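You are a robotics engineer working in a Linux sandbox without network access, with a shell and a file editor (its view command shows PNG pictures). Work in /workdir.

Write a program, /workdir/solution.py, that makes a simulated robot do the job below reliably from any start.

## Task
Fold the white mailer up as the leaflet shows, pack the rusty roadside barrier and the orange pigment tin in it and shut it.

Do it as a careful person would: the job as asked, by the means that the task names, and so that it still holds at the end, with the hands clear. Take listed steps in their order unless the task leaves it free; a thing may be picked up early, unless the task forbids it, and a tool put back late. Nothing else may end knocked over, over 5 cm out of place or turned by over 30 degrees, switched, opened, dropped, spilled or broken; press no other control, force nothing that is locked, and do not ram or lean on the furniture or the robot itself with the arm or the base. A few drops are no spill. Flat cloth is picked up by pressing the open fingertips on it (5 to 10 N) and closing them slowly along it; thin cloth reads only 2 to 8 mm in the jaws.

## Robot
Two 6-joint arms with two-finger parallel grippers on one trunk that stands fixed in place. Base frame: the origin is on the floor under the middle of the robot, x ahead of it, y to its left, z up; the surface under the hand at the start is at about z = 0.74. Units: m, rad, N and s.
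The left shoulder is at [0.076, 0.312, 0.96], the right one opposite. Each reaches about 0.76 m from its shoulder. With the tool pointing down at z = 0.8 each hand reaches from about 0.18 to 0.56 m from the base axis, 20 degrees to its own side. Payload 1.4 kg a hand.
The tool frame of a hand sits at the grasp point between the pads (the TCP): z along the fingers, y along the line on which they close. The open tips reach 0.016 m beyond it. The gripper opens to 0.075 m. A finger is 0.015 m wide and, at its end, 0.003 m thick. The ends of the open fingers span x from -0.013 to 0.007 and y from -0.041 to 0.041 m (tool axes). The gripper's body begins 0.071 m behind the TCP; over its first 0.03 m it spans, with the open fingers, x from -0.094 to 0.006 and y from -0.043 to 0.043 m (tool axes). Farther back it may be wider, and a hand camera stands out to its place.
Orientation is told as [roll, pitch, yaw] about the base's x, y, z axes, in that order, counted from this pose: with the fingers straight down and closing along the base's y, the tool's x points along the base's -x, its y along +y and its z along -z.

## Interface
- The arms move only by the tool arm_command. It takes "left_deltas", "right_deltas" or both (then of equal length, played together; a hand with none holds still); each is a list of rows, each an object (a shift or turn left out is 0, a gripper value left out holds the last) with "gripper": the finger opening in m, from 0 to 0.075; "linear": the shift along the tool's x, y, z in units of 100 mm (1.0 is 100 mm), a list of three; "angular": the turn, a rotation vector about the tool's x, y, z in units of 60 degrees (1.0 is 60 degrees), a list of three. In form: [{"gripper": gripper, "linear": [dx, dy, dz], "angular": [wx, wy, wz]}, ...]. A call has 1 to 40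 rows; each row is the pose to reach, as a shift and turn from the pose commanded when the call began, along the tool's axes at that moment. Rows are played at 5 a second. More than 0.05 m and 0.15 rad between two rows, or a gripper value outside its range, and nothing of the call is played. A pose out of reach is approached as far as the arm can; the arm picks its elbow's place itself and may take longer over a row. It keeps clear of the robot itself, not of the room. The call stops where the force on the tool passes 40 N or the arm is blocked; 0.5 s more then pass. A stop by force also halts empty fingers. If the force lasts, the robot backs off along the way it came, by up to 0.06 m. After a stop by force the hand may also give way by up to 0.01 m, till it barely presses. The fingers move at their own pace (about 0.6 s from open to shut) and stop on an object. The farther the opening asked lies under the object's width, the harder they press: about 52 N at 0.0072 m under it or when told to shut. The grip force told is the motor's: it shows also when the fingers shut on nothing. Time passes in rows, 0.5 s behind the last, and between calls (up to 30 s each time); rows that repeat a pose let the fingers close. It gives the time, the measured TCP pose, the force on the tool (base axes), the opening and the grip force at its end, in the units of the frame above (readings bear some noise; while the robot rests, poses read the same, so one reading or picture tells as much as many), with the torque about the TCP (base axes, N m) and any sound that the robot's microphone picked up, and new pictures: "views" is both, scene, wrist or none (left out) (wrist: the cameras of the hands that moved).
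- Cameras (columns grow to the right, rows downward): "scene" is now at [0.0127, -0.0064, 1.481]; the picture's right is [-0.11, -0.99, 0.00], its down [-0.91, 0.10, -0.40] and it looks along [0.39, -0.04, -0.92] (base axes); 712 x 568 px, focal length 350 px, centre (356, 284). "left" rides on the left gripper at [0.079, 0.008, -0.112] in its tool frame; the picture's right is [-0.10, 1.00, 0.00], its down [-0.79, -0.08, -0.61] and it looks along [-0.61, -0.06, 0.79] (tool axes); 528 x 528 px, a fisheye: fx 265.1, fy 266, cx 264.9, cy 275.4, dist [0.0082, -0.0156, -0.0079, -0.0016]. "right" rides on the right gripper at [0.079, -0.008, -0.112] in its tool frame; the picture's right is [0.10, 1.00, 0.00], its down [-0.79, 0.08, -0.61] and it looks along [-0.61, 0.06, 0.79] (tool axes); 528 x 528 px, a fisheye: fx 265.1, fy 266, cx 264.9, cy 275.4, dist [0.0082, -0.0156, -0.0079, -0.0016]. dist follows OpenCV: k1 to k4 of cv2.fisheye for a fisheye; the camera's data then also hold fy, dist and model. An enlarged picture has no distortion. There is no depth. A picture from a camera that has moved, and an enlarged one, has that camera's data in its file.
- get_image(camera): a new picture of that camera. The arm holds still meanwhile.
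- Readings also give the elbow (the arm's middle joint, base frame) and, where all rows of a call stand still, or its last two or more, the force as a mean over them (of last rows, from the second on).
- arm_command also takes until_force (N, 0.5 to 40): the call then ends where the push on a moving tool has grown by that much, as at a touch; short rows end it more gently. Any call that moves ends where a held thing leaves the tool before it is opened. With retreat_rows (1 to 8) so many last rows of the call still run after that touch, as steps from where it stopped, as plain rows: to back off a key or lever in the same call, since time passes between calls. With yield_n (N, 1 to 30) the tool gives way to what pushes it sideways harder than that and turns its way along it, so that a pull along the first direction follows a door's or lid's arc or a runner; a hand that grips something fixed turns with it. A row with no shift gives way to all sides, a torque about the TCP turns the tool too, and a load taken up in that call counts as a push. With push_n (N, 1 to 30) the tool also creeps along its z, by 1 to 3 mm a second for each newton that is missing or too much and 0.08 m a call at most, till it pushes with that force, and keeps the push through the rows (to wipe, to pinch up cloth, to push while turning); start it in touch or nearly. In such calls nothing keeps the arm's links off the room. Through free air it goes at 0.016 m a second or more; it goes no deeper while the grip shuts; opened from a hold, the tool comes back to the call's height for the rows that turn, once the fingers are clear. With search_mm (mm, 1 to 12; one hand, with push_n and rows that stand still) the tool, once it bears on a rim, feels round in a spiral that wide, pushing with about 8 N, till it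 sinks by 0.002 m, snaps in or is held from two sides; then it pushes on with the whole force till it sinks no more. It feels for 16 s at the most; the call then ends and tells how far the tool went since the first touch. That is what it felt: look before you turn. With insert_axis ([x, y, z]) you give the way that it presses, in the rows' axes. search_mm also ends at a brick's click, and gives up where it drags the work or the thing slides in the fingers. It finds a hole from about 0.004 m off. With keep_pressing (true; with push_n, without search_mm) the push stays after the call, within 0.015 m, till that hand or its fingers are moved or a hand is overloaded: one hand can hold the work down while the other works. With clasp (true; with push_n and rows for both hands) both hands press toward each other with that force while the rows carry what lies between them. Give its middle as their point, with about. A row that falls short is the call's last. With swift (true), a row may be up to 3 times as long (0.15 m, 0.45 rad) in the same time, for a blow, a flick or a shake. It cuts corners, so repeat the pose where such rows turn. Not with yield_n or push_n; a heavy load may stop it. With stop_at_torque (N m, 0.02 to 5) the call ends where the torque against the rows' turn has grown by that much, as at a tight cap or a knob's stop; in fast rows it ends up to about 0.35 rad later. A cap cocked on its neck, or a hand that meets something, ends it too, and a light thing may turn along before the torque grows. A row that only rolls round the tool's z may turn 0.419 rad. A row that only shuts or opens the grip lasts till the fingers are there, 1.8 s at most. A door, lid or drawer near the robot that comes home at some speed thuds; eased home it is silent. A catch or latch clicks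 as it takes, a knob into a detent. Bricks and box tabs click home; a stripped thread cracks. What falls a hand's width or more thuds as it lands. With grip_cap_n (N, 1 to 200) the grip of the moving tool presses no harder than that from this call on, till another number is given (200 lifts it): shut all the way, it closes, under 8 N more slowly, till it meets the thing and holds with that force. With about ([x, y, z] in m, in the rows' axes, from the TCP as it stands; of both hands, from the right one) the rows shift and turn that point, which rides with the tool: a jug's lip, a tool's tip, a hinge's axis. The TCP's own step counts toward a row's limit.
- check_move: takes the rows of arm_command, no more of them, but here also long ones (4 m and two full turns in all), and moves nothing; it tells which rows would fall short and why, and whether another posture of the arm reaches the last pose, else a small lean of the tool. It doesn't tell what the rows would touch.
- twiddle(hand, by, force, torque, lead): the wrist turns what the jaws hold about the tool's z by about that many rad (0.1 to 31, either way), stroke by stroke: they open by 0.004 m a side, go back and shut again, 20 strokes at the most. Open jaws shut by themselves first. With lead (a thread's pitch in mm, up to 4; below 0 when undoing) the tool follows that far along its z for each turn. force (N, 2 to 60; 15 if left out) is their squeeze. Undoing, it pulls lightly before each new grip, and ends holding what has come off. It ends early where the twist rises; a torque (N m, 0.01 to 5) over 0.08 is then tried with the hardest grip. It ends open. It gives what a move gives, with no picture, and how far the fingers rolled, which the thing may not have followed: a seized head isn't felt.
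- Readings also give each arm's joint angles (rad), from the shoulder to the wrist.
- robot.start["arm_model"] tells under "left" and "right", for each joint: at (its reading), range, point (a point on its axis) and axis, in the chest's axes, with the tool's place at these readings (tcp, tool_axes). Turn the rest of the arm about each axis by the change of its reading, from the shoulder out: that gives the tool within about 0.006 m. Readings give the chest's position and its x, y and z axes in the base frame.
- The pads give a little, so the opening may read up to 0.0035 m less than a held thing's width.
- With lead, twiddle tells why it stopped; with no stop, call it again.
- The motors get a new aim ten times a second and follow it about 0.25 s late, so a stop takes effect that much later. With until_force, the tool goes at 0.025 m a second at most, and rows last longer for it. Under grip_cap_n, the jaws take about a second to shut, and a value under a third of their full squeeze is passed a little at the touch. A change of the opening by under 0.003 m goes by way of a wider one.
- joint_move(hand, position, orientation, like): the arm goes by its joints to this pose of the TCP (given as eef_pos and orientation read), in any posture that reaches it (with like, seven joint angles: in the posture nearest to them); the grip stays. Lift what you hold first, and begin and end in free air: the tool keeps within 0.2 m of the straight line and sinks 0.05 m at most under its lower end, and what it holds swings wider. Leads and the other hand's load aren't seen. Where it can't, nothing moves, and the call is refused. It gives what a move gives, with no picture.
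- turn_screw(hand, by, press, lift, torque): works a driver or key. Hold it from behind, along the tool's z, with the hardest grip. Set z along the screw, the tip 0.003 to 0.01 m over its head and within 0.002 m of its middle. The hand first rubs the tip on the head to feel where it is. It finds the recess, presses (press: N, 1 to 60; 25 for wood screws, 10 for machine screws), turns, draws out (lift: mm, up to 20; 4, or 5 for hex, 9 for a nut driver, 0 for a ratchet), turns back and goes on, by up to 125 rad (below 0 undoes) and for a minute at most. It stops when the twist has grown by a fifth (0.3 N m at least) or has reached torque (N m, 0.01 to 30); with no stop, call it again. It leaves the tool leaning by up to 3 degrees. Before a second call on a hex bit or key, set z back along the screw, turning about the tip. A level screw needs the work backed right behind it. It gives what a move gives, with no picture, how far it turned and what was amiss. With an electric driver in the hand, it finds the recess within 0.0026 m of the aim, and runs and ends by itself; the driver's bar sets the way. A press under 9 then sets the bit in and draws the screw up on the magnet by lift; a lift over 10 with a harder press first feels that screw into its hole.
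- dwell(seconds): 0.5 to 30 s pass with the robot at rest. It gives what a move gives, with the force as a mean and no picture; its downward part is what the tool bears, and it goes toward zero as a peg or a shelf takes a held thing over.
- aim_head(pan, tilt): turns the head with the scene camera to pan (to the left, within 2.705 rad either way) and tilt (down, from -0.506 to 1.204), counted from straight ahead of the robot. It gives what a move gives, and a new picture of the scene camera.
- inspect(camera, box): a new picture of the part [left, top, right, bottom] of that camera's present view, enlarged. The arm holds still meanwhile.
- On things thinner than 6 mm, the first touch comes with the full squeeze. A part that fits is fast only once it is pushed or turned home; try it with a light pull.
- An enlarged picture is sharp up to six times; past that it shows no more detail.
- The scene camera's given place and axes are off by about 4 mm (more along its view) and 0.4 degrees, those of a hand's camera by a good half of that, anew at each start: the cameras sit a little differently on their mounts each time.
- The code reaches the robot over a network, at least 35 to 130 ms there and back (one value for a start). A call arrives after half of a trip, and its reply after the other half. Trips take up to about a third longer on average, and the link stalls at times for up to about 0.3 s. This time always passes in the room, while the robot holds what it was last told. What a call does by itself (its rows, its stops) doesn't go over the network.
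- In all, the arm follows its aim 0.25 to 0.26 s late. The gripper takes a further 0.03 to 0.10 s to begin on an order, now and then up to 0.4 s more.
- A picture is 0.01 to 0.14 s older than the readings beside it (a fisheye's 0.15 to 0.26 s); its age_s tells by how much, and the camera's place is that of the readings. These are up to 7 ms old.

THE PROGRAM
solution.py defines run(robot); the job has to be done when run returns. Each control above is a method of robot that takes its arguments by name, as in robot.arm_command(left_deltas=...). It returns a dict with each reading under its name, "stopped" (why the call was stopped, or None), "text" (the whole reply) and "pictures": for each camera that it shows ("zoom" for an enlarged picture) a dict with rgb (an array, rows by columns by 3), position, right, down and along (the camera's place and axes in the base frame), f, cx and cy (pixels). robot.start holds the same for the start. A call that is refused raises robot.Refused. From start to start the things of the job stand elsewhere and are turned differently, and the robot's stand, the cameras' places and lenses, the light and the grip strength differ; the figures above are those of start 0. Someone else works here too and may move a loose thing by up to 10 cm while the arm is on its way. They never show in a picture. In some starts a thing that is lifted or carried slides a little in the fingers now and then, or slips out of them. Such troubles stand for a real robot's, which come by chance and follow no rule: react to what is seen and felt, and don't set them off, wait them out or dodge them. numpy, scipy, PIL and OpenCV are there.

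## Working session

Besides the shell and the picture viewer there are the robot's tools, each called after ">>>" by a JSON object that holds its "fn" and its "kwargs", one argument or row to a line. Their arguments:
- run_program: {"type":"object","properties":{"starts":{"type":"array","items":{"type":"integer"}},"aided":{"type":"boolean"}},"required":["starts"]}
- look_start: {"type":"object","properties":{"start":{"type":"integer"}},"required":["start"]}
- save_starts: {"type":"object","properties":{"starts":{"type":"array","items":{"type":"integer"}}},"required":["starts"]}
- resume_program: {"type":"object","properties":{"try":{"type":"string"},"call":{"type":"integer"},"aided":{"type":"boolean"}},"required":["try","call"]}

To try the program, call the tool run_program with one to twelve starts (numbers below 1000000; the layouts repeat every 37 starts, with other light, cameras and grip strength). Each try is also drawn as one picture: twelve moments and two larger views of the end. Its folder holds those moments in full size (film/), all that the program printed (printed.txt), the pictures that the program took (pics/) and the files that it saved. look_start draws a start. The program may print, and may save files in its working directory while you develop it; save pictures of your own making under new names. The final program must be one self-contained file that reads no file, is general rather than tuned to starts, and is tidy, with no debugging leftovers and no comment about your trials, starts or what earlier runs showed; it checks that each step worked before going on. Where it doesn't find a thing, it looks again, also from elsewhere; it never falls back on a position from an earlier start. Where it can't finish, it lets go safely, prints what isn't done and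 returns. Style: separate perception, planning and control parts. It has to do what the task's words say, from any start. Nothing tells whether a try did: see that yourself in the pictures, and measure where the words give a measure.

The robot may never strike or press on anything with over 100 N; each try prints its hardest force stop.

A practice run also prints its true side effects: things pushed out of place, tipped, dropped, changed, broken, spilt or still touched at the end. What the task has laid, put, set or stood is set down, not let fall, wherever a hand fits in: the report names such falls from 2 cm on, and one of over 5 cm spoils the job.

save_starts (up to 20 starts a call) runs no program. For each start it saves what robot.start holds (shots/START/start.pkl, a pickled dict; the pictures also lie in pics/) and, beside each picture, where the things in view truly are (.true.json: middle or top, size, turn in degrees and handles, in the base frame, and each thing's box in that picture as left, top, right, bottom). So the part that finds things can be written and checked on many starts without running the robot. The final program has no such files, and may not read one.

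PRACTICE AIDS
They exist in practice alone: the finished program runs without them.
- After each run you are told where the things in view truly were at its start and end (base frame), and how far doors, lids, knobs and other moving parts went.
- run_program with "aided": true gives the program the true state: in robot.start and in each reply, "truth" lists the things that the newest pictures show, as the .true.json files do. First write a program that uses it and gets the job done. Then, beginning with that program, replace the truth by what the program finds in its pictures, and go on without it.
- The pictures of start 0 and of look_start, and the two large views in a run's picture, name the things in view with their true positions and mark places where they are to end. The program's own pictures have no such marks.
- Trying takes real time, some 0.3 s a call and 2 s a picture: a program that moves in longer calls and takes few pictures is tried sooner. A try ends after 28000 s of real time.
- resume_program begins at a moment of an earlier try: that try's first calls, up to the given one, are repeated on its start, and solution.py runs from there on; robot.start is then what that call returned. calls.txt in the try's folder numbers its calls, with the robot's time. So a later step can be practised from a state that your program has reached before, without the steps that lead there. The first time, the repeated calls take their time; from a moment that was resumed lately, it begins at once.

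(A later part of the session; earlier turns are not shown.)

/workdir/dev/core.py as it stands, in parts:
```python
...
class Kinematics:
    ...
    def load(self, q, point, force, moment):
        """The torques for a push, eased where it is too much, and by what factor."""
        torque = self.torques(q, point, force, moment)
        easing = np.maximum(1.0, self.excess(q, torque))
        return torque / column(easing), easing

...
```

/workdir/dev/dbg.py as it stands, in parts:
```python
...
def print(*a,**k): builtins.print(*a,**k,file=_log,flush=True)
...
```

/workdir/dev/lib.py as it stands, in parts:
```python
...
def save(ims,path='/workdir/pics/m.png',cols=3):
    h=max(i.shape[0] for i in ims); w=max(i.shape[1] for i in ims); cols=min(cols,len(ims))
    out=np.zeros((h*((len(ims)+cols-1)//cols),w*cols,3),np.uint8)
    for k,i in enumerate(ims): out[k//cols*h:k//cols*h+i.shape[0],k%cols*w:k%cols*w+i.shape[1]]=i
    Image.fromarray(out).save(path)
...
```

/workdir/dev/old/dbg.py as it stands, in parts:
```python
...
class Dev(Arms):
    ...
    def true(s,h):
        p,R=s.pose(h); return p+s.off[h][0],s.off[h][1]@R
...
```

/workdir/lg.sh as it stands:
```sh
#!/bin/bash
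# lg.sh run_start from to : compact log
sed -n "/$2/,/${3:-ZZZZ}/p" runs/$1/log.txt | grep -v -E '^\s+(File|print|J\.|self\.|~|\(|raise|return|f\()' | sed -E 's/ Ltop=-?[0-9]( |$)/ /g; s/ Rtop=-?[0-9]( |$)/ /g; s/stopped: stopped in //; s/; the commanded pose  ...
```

```bash
cd /workdir && python3 - <<'E'
from PIL import Image
ims=[Image.open(f'/workdir/runs/068_start7/ov{n}.jpg') for n in ('280','296','319')]
print([i.size for i in ims])
w=1200
ims=[i.resize((w,w*i.size[1]//i.size[0])) if i.size[0]>w else i for i in ims[1:]]
o=Image.new('RGB',(max(i.size[0] for i in ims),sum(i.size[1] for i in ims)))
y=0
for i in ims: o.paste(i,(0,y)); y+=i.size[1]
o.save('/workdir/pics/m.png')
E
grep -n -i -A3 'passed its limit' runs/068_start7/texts.txt | cut -c1-700 | head -12; sed -n '/^class Kinematics/,$p' dev/core.py
```

```text
[(1240, 568), (1240, 568), (1240, 568)]
4289:stopped in row 29 (right hand): the force on the tool passed its limit at 40 N (the readings are from after the stop); the commanded pose is now the measured one
4290-#283 arm_command {'grip_cap_n': 200, 'right_deltas': 1}
4291-time: 640.6
4292-left_eef_pos: [0.1629, 0.5663, 1.0009]
class Kinematics:
    """One arm in closed form. Its angles are swing, shoulder, elbow, wrist pitch, wrist yaw and roll."""

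    UPPER, FORE, FORE_BEND, WRIST = 0.264, np.hypot(0.245, 0.06), np.arctan2(0.06, 0.245), 0.074
    SHOULDER = np.array([0.02, 0.96])
    TCP = np.array([0.044, 0.0, 0.1663])
    LOW = np.radians([-145, -88, 2, -88, -88, -118])
    HIGH = np.radians([145, 118, 175, 88, 88, 118])
    STIFFNESS = np.array([80.0, 80.0, 80.0, 10.0, 10.0, 10.0])
    FLEX = np.array([0.0, 0.0, 0.0, 0.012, 0.012, 0.012])
    TRIM = np.array([0.015, 0.015, 0.015, 0.07, 0.05, 0.03])
    FRICTION = np.radians([0.08, 0.42, 0.33, 0.18, 0.2, 0.22])

    def __init__(self, hand):
        self.side = 1 if hand == "left" else -1
        self.base = np.array([0.06, 0.3 * self.side, 0.0])
        self.offsets, self.displaced = np.zeros(6), np.zeros(3)

    def from_reading(self, angles):
        swing, shoulder, _, elbow, pitch, yaw, roll = angles
        return np.array([-self.side * swing, shoulder, elbow, pitch, self.side * (yaw - np.pi / 2), -self.side * roll])

    def forward(self, q):
        """The TCP, the tool's axes, and a point and the axis of each joint."""
        q = np.asarray(q, float)[..., None]
        swing, shoulder, elbow, pitch, yaw, roll = (q[..., i, :] for i in range(6))
        ahead = np.cos(swing) * [1, 0, 0] + np.sin(swing) * [0, 1, 0]
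        across = ahead[..., [1, 0, 2]] * [-1, 1, 0]

        def dipped(angle):
            return ahead * np.cos(angle) - UP * np.sin(angle)
        fore = shoulder + elbow - np.pi / 2
        link, back = dipped(fore + pitch), dipped(fore + pitch - np.pi / 2)
        points = [self.base + 0 * ahead, self.base + ahead * self.SHOULDER[0] + UP * self.SHOULDER[1]]
        points.append(points[-1] + self.UPPER * dipped(shoulder - np.pi / 2))
        points.append(points[-1] + self.FORE * dipped(fore - self.FORE_BEND))
        points += [points[-1] + self.WRIST * link] * 2
        z, aside = link * np.cos(yaw) + across * np.sin(yaw), across * np.cos(yaw) - link * np.sin(yaw)
        R = np.stack([aside * np.sin(roll) - back * np.cos(roll), aside * np.cos(roll) + back * np.sin(roll), z], -1)
        axes = [UP + 0 * ahead, across, across, across, back, z]
        return points[-1] + R @ self.TCP, R, np.stack(points, -2), np.stack(axes, -2)

    def inverse(self, p, R):
        """The angles for a pose, and how far (rad) they keep from the limits; below 0 it is out of reach."""
        wrist = p - R @ self.TCP - self.base
        swing = np.arctan2(wrist[..., 1], wrist[..., 0])
        ahead = np.stack([np.cos(swing), np.sin(swing), 0 * swing], -1)
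        z = R[..., 2]
        yaw = np.arcsin(np.clip(np.sum(z * np.cross(UP, ahead), -1), -1, 1))
        dip = (np.arctan2(-z[..., 2], np.sum(z * ahead, -1)) + np.pi / 2) % (2 * np.pi) - np.pi / 2
        back = ahead * np.sin(dip)[..., None] + UP * np.cos(dip)[..., None]
        roll = np.arctan2(-np.sum(np.cross(z, back) * R[..., 0], -1), -np.sum(back * R[..., 0], -1))
        out = np.hypot(wrist[..., 0], wrist[..., 1]) - self.WRIST * np.cos(dip) - self.SHOULDER[0]
        rise = wrist[..., 2] + self.WRIST * np.sin(dip) - self.SHOULDER[1]
        span = np.hypot(out, rise)
        bend = np.arccos(np.clip((span ** 2 - self.UPPER ** 2 - self.FORE ** 2) / (2 * self.UPPER * self.FORE), -1, 1))
        shoulder = np.arctan2(out, rise) - np.arctan2(self.FORE * np.sin(bend), self.UPPER + self.FORE * np.cos(bend))
        elbow = bend + self.FORE_BEND
        q = np.stack([swing, shoulder, elbow, dip - (shoulder + elbow - np.pi / 2), yaw, roll], -1)
        margin = np.minimum(self.margin(q), self.margin(q - self.offsets))
        return q, np.minimum(margin, (self.UPPER + self.FORE - 0.004 - span) * 6)

    def margin(self, q):
        return np.minimum(q - self.LOW, self.HIGH - q).min(-1)

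    def torques(self, q, point, force, moment=(0, 0, 0)):
        """What a force at a point of the tool (tool axes, from the TCP) and a moment do to each joint."""
        p, R, points, axes = self.forward(q)
        levers = np.cross(axes, (p + turned(R, point))[..., None, :] - points)
        return turned(levers, np.asarray(force, float)) + turned(axes, np.asarray(moment, float))

    def excess(self, q, torque):
        """How many times farther these torques would leave the tool behind its aim than the robot puts up with."""
        p, _, points, axes = self.forward(q)
        turns = column(torque / self.STIFFNESS) * axes
        shift = np.sum(np.cross(turns, p[..., None, :] - points), -2)
        return np.maximum(np.linalg.norm(turns.sum(-2), axis=-1) / 0.36, np.linalg.norm(shift, axis=-1) / 0.118)

    def load(self, q, point, force, moment):
        """The torques for a push, eased where it is too much, and by what factor."""
        torque = self.torques(q, point, force, moment)
        easing = np.maximum(1.0, self.excess(q, torque))
        return torque / column(easing), easing

    def sag(self, q):
        return self.FLEX * self.torques(q, np.array([-0.044, 0.0, -0.096]), -8.8 * UP)

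    def asked(self, q, torque=0.0):
        """The angles to ask for, so that the soft joints come to rest at q under this load."""
        return q - self.offsets - self.sag(q - self.offsets) + torque * (1 / self.STIFFNESS + self.FLEX)
```

View /workdir/pics/m.png

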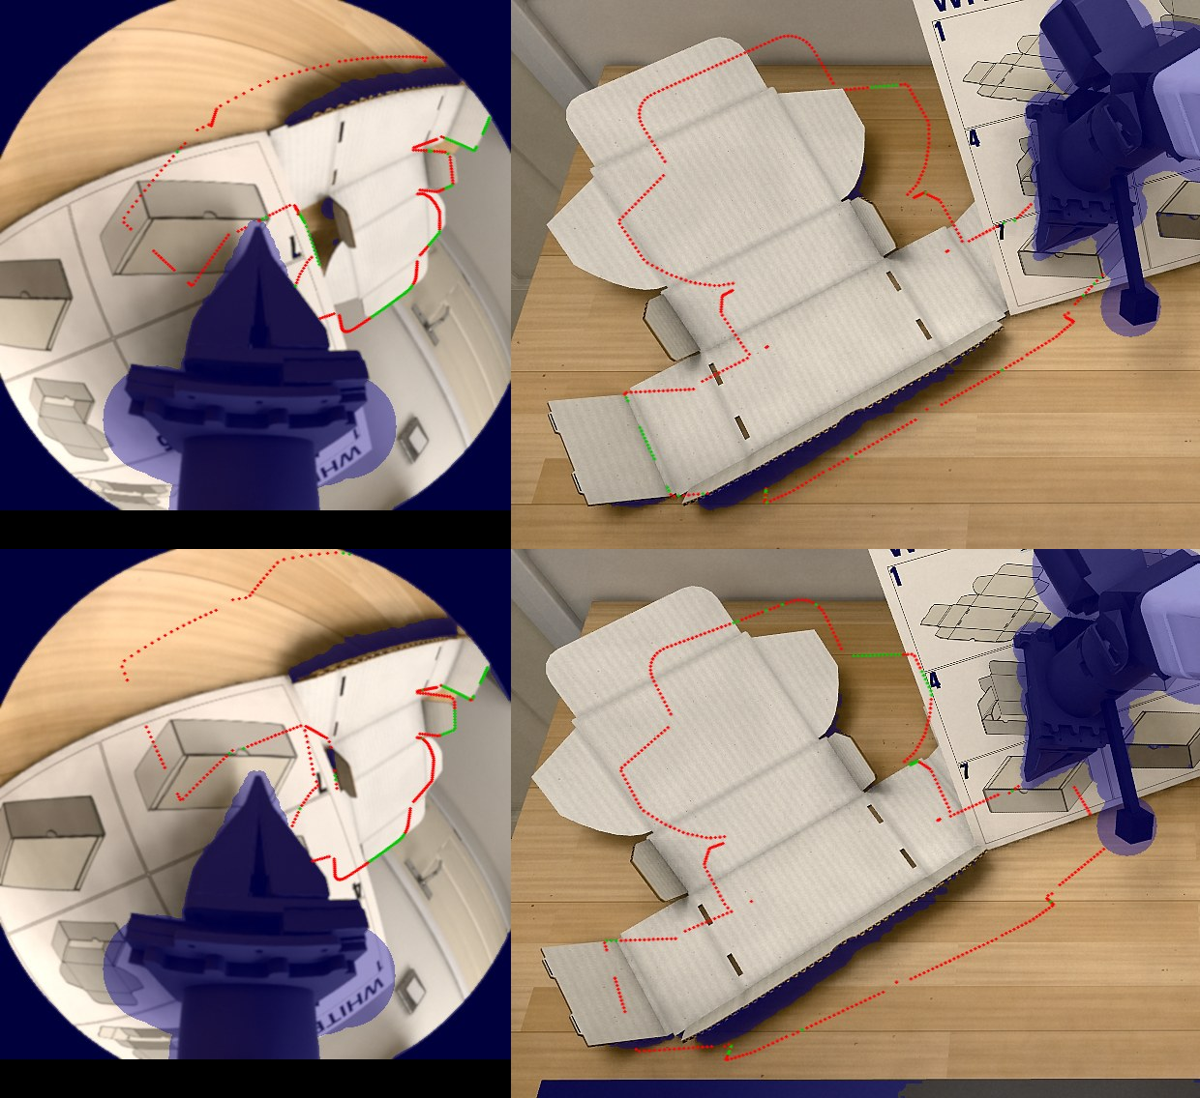

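```bash
cd /workdir && sed -n '/^def leaflet_at/,/^GOODS/p;/^def wood_colour/,/^def covered_by/p' dev/survey.py; head -12 runs/068_start7/log.txt | cut -c1-250; ls shots | tr '\n' ' '; grep -l leaflet shots/7/pics/*.true.json; python3 - <<'E'
import json,glob
for f in glob.glob('/workdir/shots/7/pics/*.true.json'):
    d=json.load(open(f)); d=d if isinstance(d,list) else d.get('things',d)
    for t in d:
        if 'leaflet' in str(t): print(t)
E
```

```text
def wood_colour(top):
    red, green, blue = np.moveaxis(top.colour, -1, 0)
    brown = top.seen & (green - blue > 0.2) & (red - green > 0.08) & (red - green < green - blue)
    brown &= green > np.percentile(green[top.seen], 35)
    return np.median(top.colour[blobs(brown, 5)[0]], 0) if brown.sum() > 500 else None


def find_table(top, wood):
    """The near, far, right and left edge of the table as far as it shows."""
    light, red, blue = top.tones(wood)
    bare = top.seen & (np.abs(light) < 0.35) & (np.abs(red) < 0.07) & (np.abs(blue) < 0.11)
    xy = top.xy[np.any(blobs(bare, 5)[:3], 0)]
    (near, right), (far, left) = np.percentile(xy, [0.2, 99.8], axis=0)
    return near, far, right, left


def covered_by(mailer, view, top, margin):
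def leaflet_at(x, y, yaw, width=0.43):
    """The leaning board whose foot ends here on the left."""
    lean = np.radians(26)
    centre = np.r_[x, y, TABLE] + rot(UP, yaw) @ rot((0, 1, 0), lean) @ [0.06, -width / 2, 0.15]
    return Block(centre, (0.124, width, 0.31), yaw, lean)


def find_leaflet(top, wood, table, covered):
    """The board that stands at the back of the table, from the line of its foot."""
    near, far, right, left = table
    light, _, blue = top.tones(wood)
    x, y = np.moveaxis(top.xy, -1, 0)
    pale = (blue > 0.12) & (light > 0) & ~covered & (x > near) & (x < far - 0.03) & (y > right) & (y < left)
    boards = blobs(pale, 3, 9)
    if not boards or boards[0].sum() * top.cell ** 2 < 0.015:
        return None
    columns = np.flatnonzero(boards[0].any(0))
    foot = top.xy[boards[0].argmax(0)[columns], columns]
    on_line = np.abs(foot[:, 0] - np.median(foot[:, 0])) < 0.04
    for within in (0.02, 0.01, 0.006):
        line = np.polyfit(foot[on_line, 1], foot[on_line, 0], 1)
        on_line = np.abs(foot[:, 0] - np.polyval(line, foot[:, 1])) < within
    end = foot[on_line, 1].max() + 0.005
    yaw = -np.arctan(line[0])
    return leaflet_at(np.polyval(line, end), end, yaw)


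GOODS = {"barrier": (0.144, 0.036, 0.024), "tin": (0.041, 0.041, 0.019)}
>> sur
[ 0.2    0.75  -0.28   0.625]  @300,375,-84 {'next table': ([0.6, -0.61, 0.74], 0), 'leaflet': ([0.646, -0.054, 0.849], -2)}
== sur call 5 t=9 real=12 cpu=2
>> cal
[('left', array([-0.7, -0.1,  0.1,  4.7,  3.4,  0.6]), array([23.,  2., -4.])), ('right', array([ 0.1,  0.2,  0.1, -3.5, -0.6, -0.1]), array([-11.,   2.,  -0.]))] [ 0.  0.  0. -0. -0. -0.]
  [39] look 392/392  @294,376,-86 | true:  291,370,-86
== cal call 39 t=94 real=155 cpu=13
>> aside
  plan(1) the barrier R 0.0 turn=-149 end=-8 lean=-0
  [47] pick:sq0 R tip[480, -5, -3] err[1, -3, -3] w=35.3 F[1, -1, 3] |  @291,370,-86
  [48] carry:lift R tip[478, -1, 36] err[-1, 1, 2] w=35.3 F[-1, 2, -2] |  @291,370,-86
  [50] carry:set R tip[611, -38, 9] err[0, -2, -1] w=35.3 F[0, -5, 1] |  @291,370,-86
0 1 10 11 12 13 14 15 16 17 18 19 2 3 4 5 6 7 8 9 
```

View /workdir/runs/068_start7/film.png

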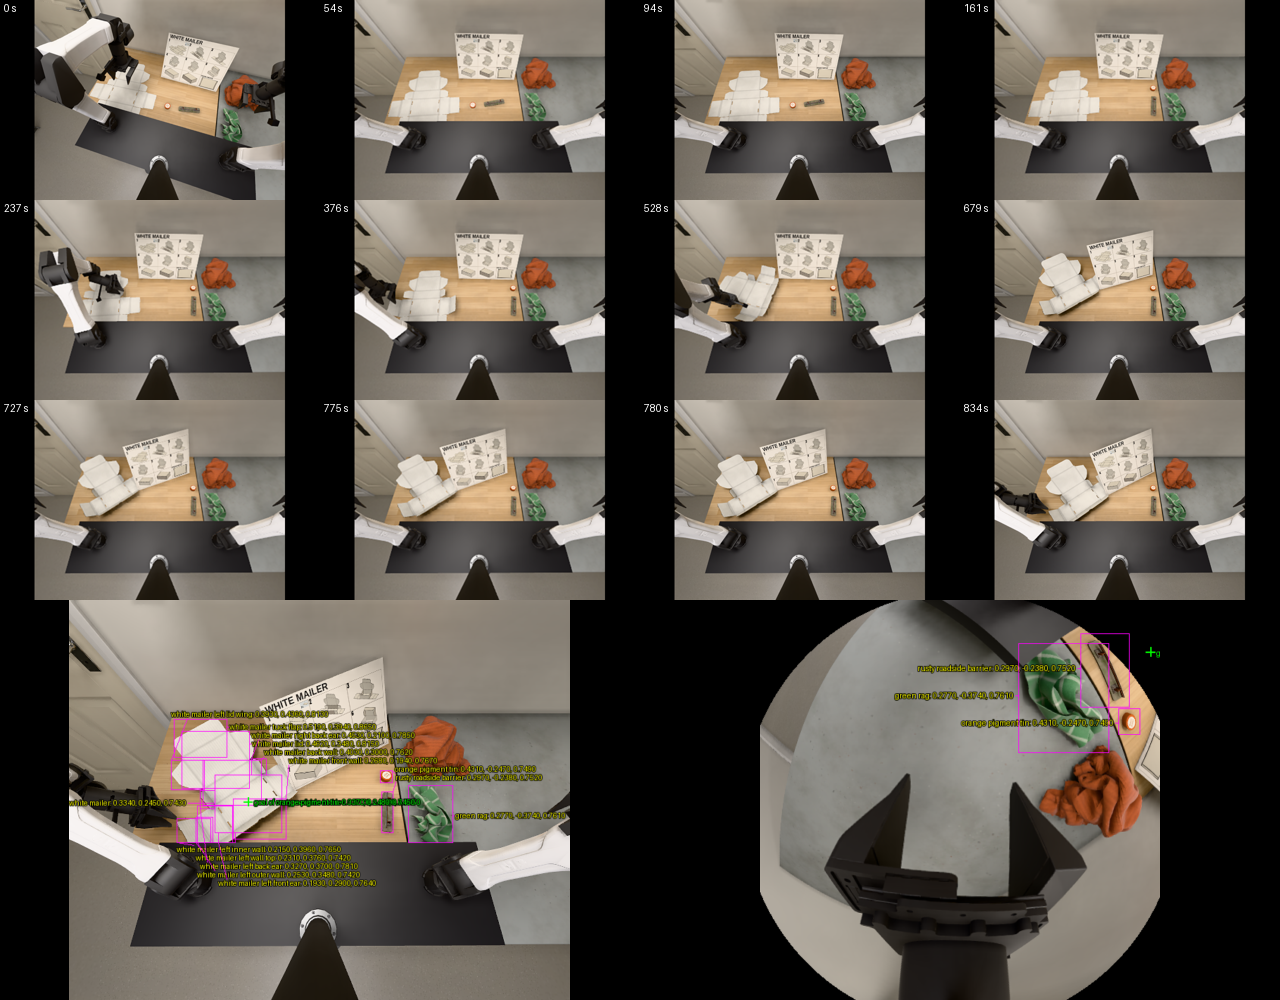

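```bash
cd /workdir && python3 - <<'E'
from PIL import Image
ns=('226','235','253','262','271','280')
ims=[Image.open(f'/workdir/runs/068_start7/ov{n}.jpg').crop((528,0,1240,568)).resize((427,341)) for n in ns]
o=Image.new('RGB',(1281,682))
for k,i in enumerate(ims): o.paste(i,(k%3*427,k//3*341))
o.save('/workdir/pics/m.png')
E
W=200 ./lg.sh 068_start7 '>> ends' | grep -E '^\[(22[6-9]|23[0-5])\]' | sed -E 's/ (Lfe|Lbe|Lwall|Ltop|Linner|Rfe|Rbe|Rtop|front)=-?[0-9]+//g' | cut -c1-150; grep -h -o "side effects.*" runs/064_start7/*.txt | head -2
```

```text
[226] look 562/584 Rinner=41 @372,389,-95 | true:  370,381,-96
[229] look 651/688 Rinner=40 @373,389,-96 | true:  370,381,-96
[230] take:reach L tip[-103, 91, 29] err[-1, -3, 0] w=2.2 F[2, -3, 1] | @370,381,-95
[231] take:sq0 L tip[-103, 91, 29] err[-1, -3, 0] w=2.2 F[2, -2, 1] |  @371,381,-95
[232] take:lead L tip[-17, -58, 30] err[-1, -1, 1] w=2.0 F[-4, 2, 2] |  @390,291,-16
[233] bend:leave L tip[-8, -72, 76] err[-2, 0, -1] w=31.9 F[2, -2, -3] |  @390,291,-16
[235] look 541/564 Rinner=41 @393,298,-16 | true:  390,291,-16
```

View /workdir/pics/m.png

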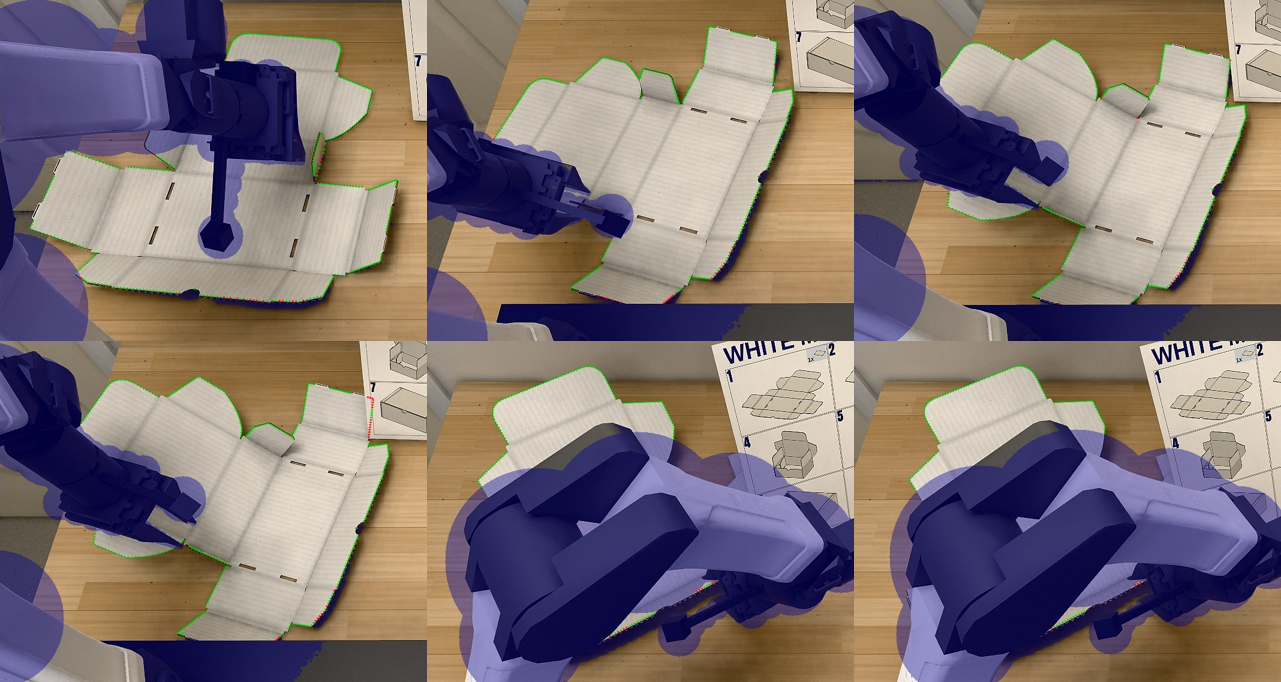

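```bash
cd /workdir && for r in 067_start3 068_start39 068_start46 068_start1; do echo "-- $r"; sed -n '/>> ends/,/>> left/p' runs/$r/log.txt | grep -v ' look ' | grep -E '\|.* back=' | sed -E 's/^ *(\[[0-9]+\]) ([a-z_]+:[a-z0-9]*).*\|.* (back=[0-9]+).*/\1\2 \3/' | tr '\n' ';'; echo; sed -n '/>> ends/,/>> left/p' runs/$r/log.txt | grep ' look ' | sed -E 's/^ *(\[[0-9]+\]) look [0-9\/]+ .*(back=[0-9]+).*@.*/\1\2/' | grep back | sed 's/back=//' | tr '\n' ' '; echo; done; sed -n '/>> ends/,/>> front/p' runs/068_start46/log.txt | tail -14 | cut -c1-150; sed -n '/    def follow/,/    def steer/p' dev/ctrl.py
```

```text
-- 067_start3
  [230] led L tip[-98, 62, 52] err[-2, -7, 4] w=2.0 F[-5, -5, 3] | back=32 @395,141,-26;  [238] gripped L tip[-96, 65, 48] err[0, 0, 0] w=2.0 F[-2, 0, 0] | back=29 Linner=40 @397,142,-25;  [239] led L tip[-95, 54, 46] err[1, 4, 0] w=2.0 F[-5, -3, 1] | back=38 @395,135,-25;  [248] led L tip[-21, -86, 26] err[0, 3, 0] w=2.0 F[3, -3, -1] | front=53 back=36 @415,83,-78;  [304] led L tip[72, -87, 36] err[-2, 3, 2] w=2.3 F[-4, -2, 1] | back=33 @412,26,-70;  [315] led R tip[-94, -20, 37] err[-1, -1, 0] w=2.0 F[8, -11, 1] | front=88 back=31 Lfe=91 @406,26,-71 z3 tilt2;  [359] led L tip[-56, 71, 37] err[-9, 3, 4] w=2.0 F[1, 4, 11] | back=64 Lbe=92 @409,91,-81;  [367] risen L tip[-94, 37, 32] err[-2, 0, 6] w=2.0 F[0, 1, 12] | back=85 Lbe=89 Rbe=88 @407,92,-81;  [428] gripped L tip[-97, 65, 37] err[-2, 0, 1] w=2.0 F[-2, -4, 0] | back=38 Rbe=76 Rwall=48 Rtop=36 Rinner=65 @413,95,-80;  [429] led L tip[-90, 42, 33] err[-8, -2, 0] w=2.0 F[2, 5, 8] | back=68 Lbe=92 @406,90,-81;  [438] over R tip[90, 8, 34] err[1, -9, -11] w=24.8 F[0, 0, 4] | back=89 Rfe=89 Rwall=89 Rtop=54 Rinner=106 @403,91,-82;  [498] gripped L tip[-98, 58, 48] err[-2, 1, 2] w=2.0 F[-1, -2, 1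] | back=45 Rbe=76 Rwall=48 Rtop=38 Rinner=64 @412,95,-81;  [499] led L tip[-88, 38, 42] err[-6, 0, 1] w=2.0 F[3, 6, 5] | back=68 Lbe=91 @410,87,-81;  [508] over R tip[89, 8, 33] err[0, -9, -12] w=26.4 F[-3, 3, 1] | back=89 Rfe=89 Rwall=89 Rtop=60 Rinner=100 @407,89,-82;  [568] gripped L tip[-99, 54, 52] err[-3, 0, 2] w=2.0 F[-2, -4, 0] | back=46 Rbe=76 Rwall=48 Rtop=39 Rinner=63 @412,94,-80;  [569] led L tip[-89, 34, 44] err[-6, -2, 1] w=2.0 F[1, 4, 7] | back=69 Lbe=91 @410,87,-81;  [578] over R tip[89, 7, 31] err[0, -9, -14] w=27.1 F[0, -1, 0] | back=89 Rfe=89 Rwall=89 Rtop=60 Rinner=100 @408,88,-82;
[233]30 [236]30 [242]37 [245]37 [251]35 [255]35 [259]35 [274]35 [278]35 [282]35 [297]35 [301]35 [307]33 [311]33 [318]31 [322]30 [328]31 [331]31 [338]32 [341]32 [345]31 [351]32 [356]31 [361]64 [364]63 [419]87 [419]86 [419]86 [422]38 [426]37 [431]68 [434]68 [489]87 [489]90 [489]90 [492]45 [496]44 [501]67 [504]68 [559]87 [559]91 [559]90 [562]46 [566]45 [571]68 [574]69 [621]87 [621]90 [621]90 
-- 068_start39
[227]take:lead back=33;[228]bend:leave back=31;[236]take:lead back=37;[243]take:reach back=36;[290]take:lead back=34;[315]take:lead back=67;[326]seat: back=89;[336]let_go: back=42;[345]take:lead back=68;[356]seat: back=89;[392]let_go: back=84;
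[230]30 [233]30 [239]36 [242]36 [248]35 [252]34 [256]35 [271]35 [276]35 [283]34 [286]33 [293]33 [296]33 [300]33 [306]33 [312]33 [317]66 [320]65 [335]87 [335]88 [335]89 [338]41 [342]41 [347]67 [350]66 [391]87 [391]90 [391]89 
-- 068_start46
[267]take:lead back=33;[274]take:reach back=30;[276]take:lead back=36;[304]flatten: back=35;
[270]31 [273]31 [279]35 [282]36 [288]34 [292]34 [296]34 [311]34 [317]34 [323]34 [326]34 [333]33 [336]33 [343]34 [346]33 [350]33 [356]33 [361]31 [364]43 [368]56 [370]30 [373]54 [374]28   [376] look 168/427 front=61 -4 flap=7 Lfe=89 Lbe=101 Linner=26 Lwing=-7 Rfe=69 Rbe=72 Rwall=27 Rinner=54 @436,139,-88 | true: Lfe=82 Linner=41 403,136,-88 z27 tilt25 [377]54 [378]28 [380]41 [381]55 [382]29 
-- 068_start1
[272]take:lead back=33;[273]bend:leave back=31;[281]take:lead back=36;[307]flatten: back=35;[312]flatten: back=33;[411]take:lead back=66;[420]roll:over back=87;[444]let_go: back=84;
[275]31 [278]31 [284]36 [287]36 [293]35 [297]35 [301]35 [316]33 [322]33 [326]33 [341]34 [345]34 [351]33 [354]34 [361]33 [364]33 [371]32 [377]33 [384]33 [390]32 [393]32 [397]32 [403]32 [408]33 [413]65 [416]64 [443]87 [443]87 [443]87 
  [265] take:reach L tip[-98, 103, 42] err[-2, 1, 2] w=2.1 F[-3, -2, 1] | Lbe=88 @444,207,-26
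  [266] take:sq0 L tip[-98, 103, 42] err[-2, 1, 2] w=2.1 F[-2, -2, 1] |  @444,207,-26
  [267] take:lead L tip[-95, 72, 59] err[1, -2, 3] w=2.1 F[-5, -5, 3] | back=33 Linner=41 @444,200,-26
  [268] bend:leave L tip[-97, 72, 106] err[1, 2, 0] w=32.2 F[1, -1, -4] | Lbe=77 @444,201,-26
  [270] look 548/566 front=47 back=31 Lbe=75 Linner=41 Rbe=75 Rinner=43 @446,202,-26 | true:  444,201,-26
  plan(1) the left back ear L 0.0 along=-12 out=36 pitch=51 flip=-1
  [273] look 665/704 front=47 back=31 Lbe=75 Linner=41 Rbe=75 Rinner=43 @446,202,-26 | true:  444,201,-26
  [274] take:reach L tip[-97, 83, 56] err[-1, 1, 1] w=2.1 F[-2, -1, 0] | back=30 Lbe=88 @444,200,-26
  [275] take:sq0 L tip[-97, 83, 56] err[-1, 1, 1] w=2.1 F[-2, -1, 1] |  @444,200,-26
  [276] take:lead L tip[-96, 66, 57] err[0, 2, -1] w=2.1 F[-3, -2, -1] | back=36 @437,187,-26
  [277] bend:leave L tip[-97, 67, 109] err[0, 2, 1] w=32.2 F[0, 0, -3] | Lbe=77 @437,187,-26
  [279] look 565/582 front=47 back=35 Lbe=75 Linner=41 Rbe=75 Rinner=43 @440,189,-26 | true:  437,187,-26
== ends call 279 t=638 real=1193 cpu=68
>> front
    def follow(self, hand, steps, **options):
        return self.run(hand, [self[hand].goal(step) for step in steps], **options)

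    def insist(self, hand, steps, together=False, **options):
        """Follows steps that may well be stopped on the way, each to its end, and with less force each time."""
        arm = self[hand]
        if together and self.follow(hand, steps, **options):
            return
        first = np.argmin([np.linalg.norm(step.p - arm.place()) for step in steps]) if together else 0
        for step in steps[first:]:
            q, torque, *rest = arm.goal(step)
            any(self.run(hand, [(q, torque * share, *rest)], **options) for share in (1, 0.92, 0.8))

    def steer(self, hand, steps, within=0.016):
```

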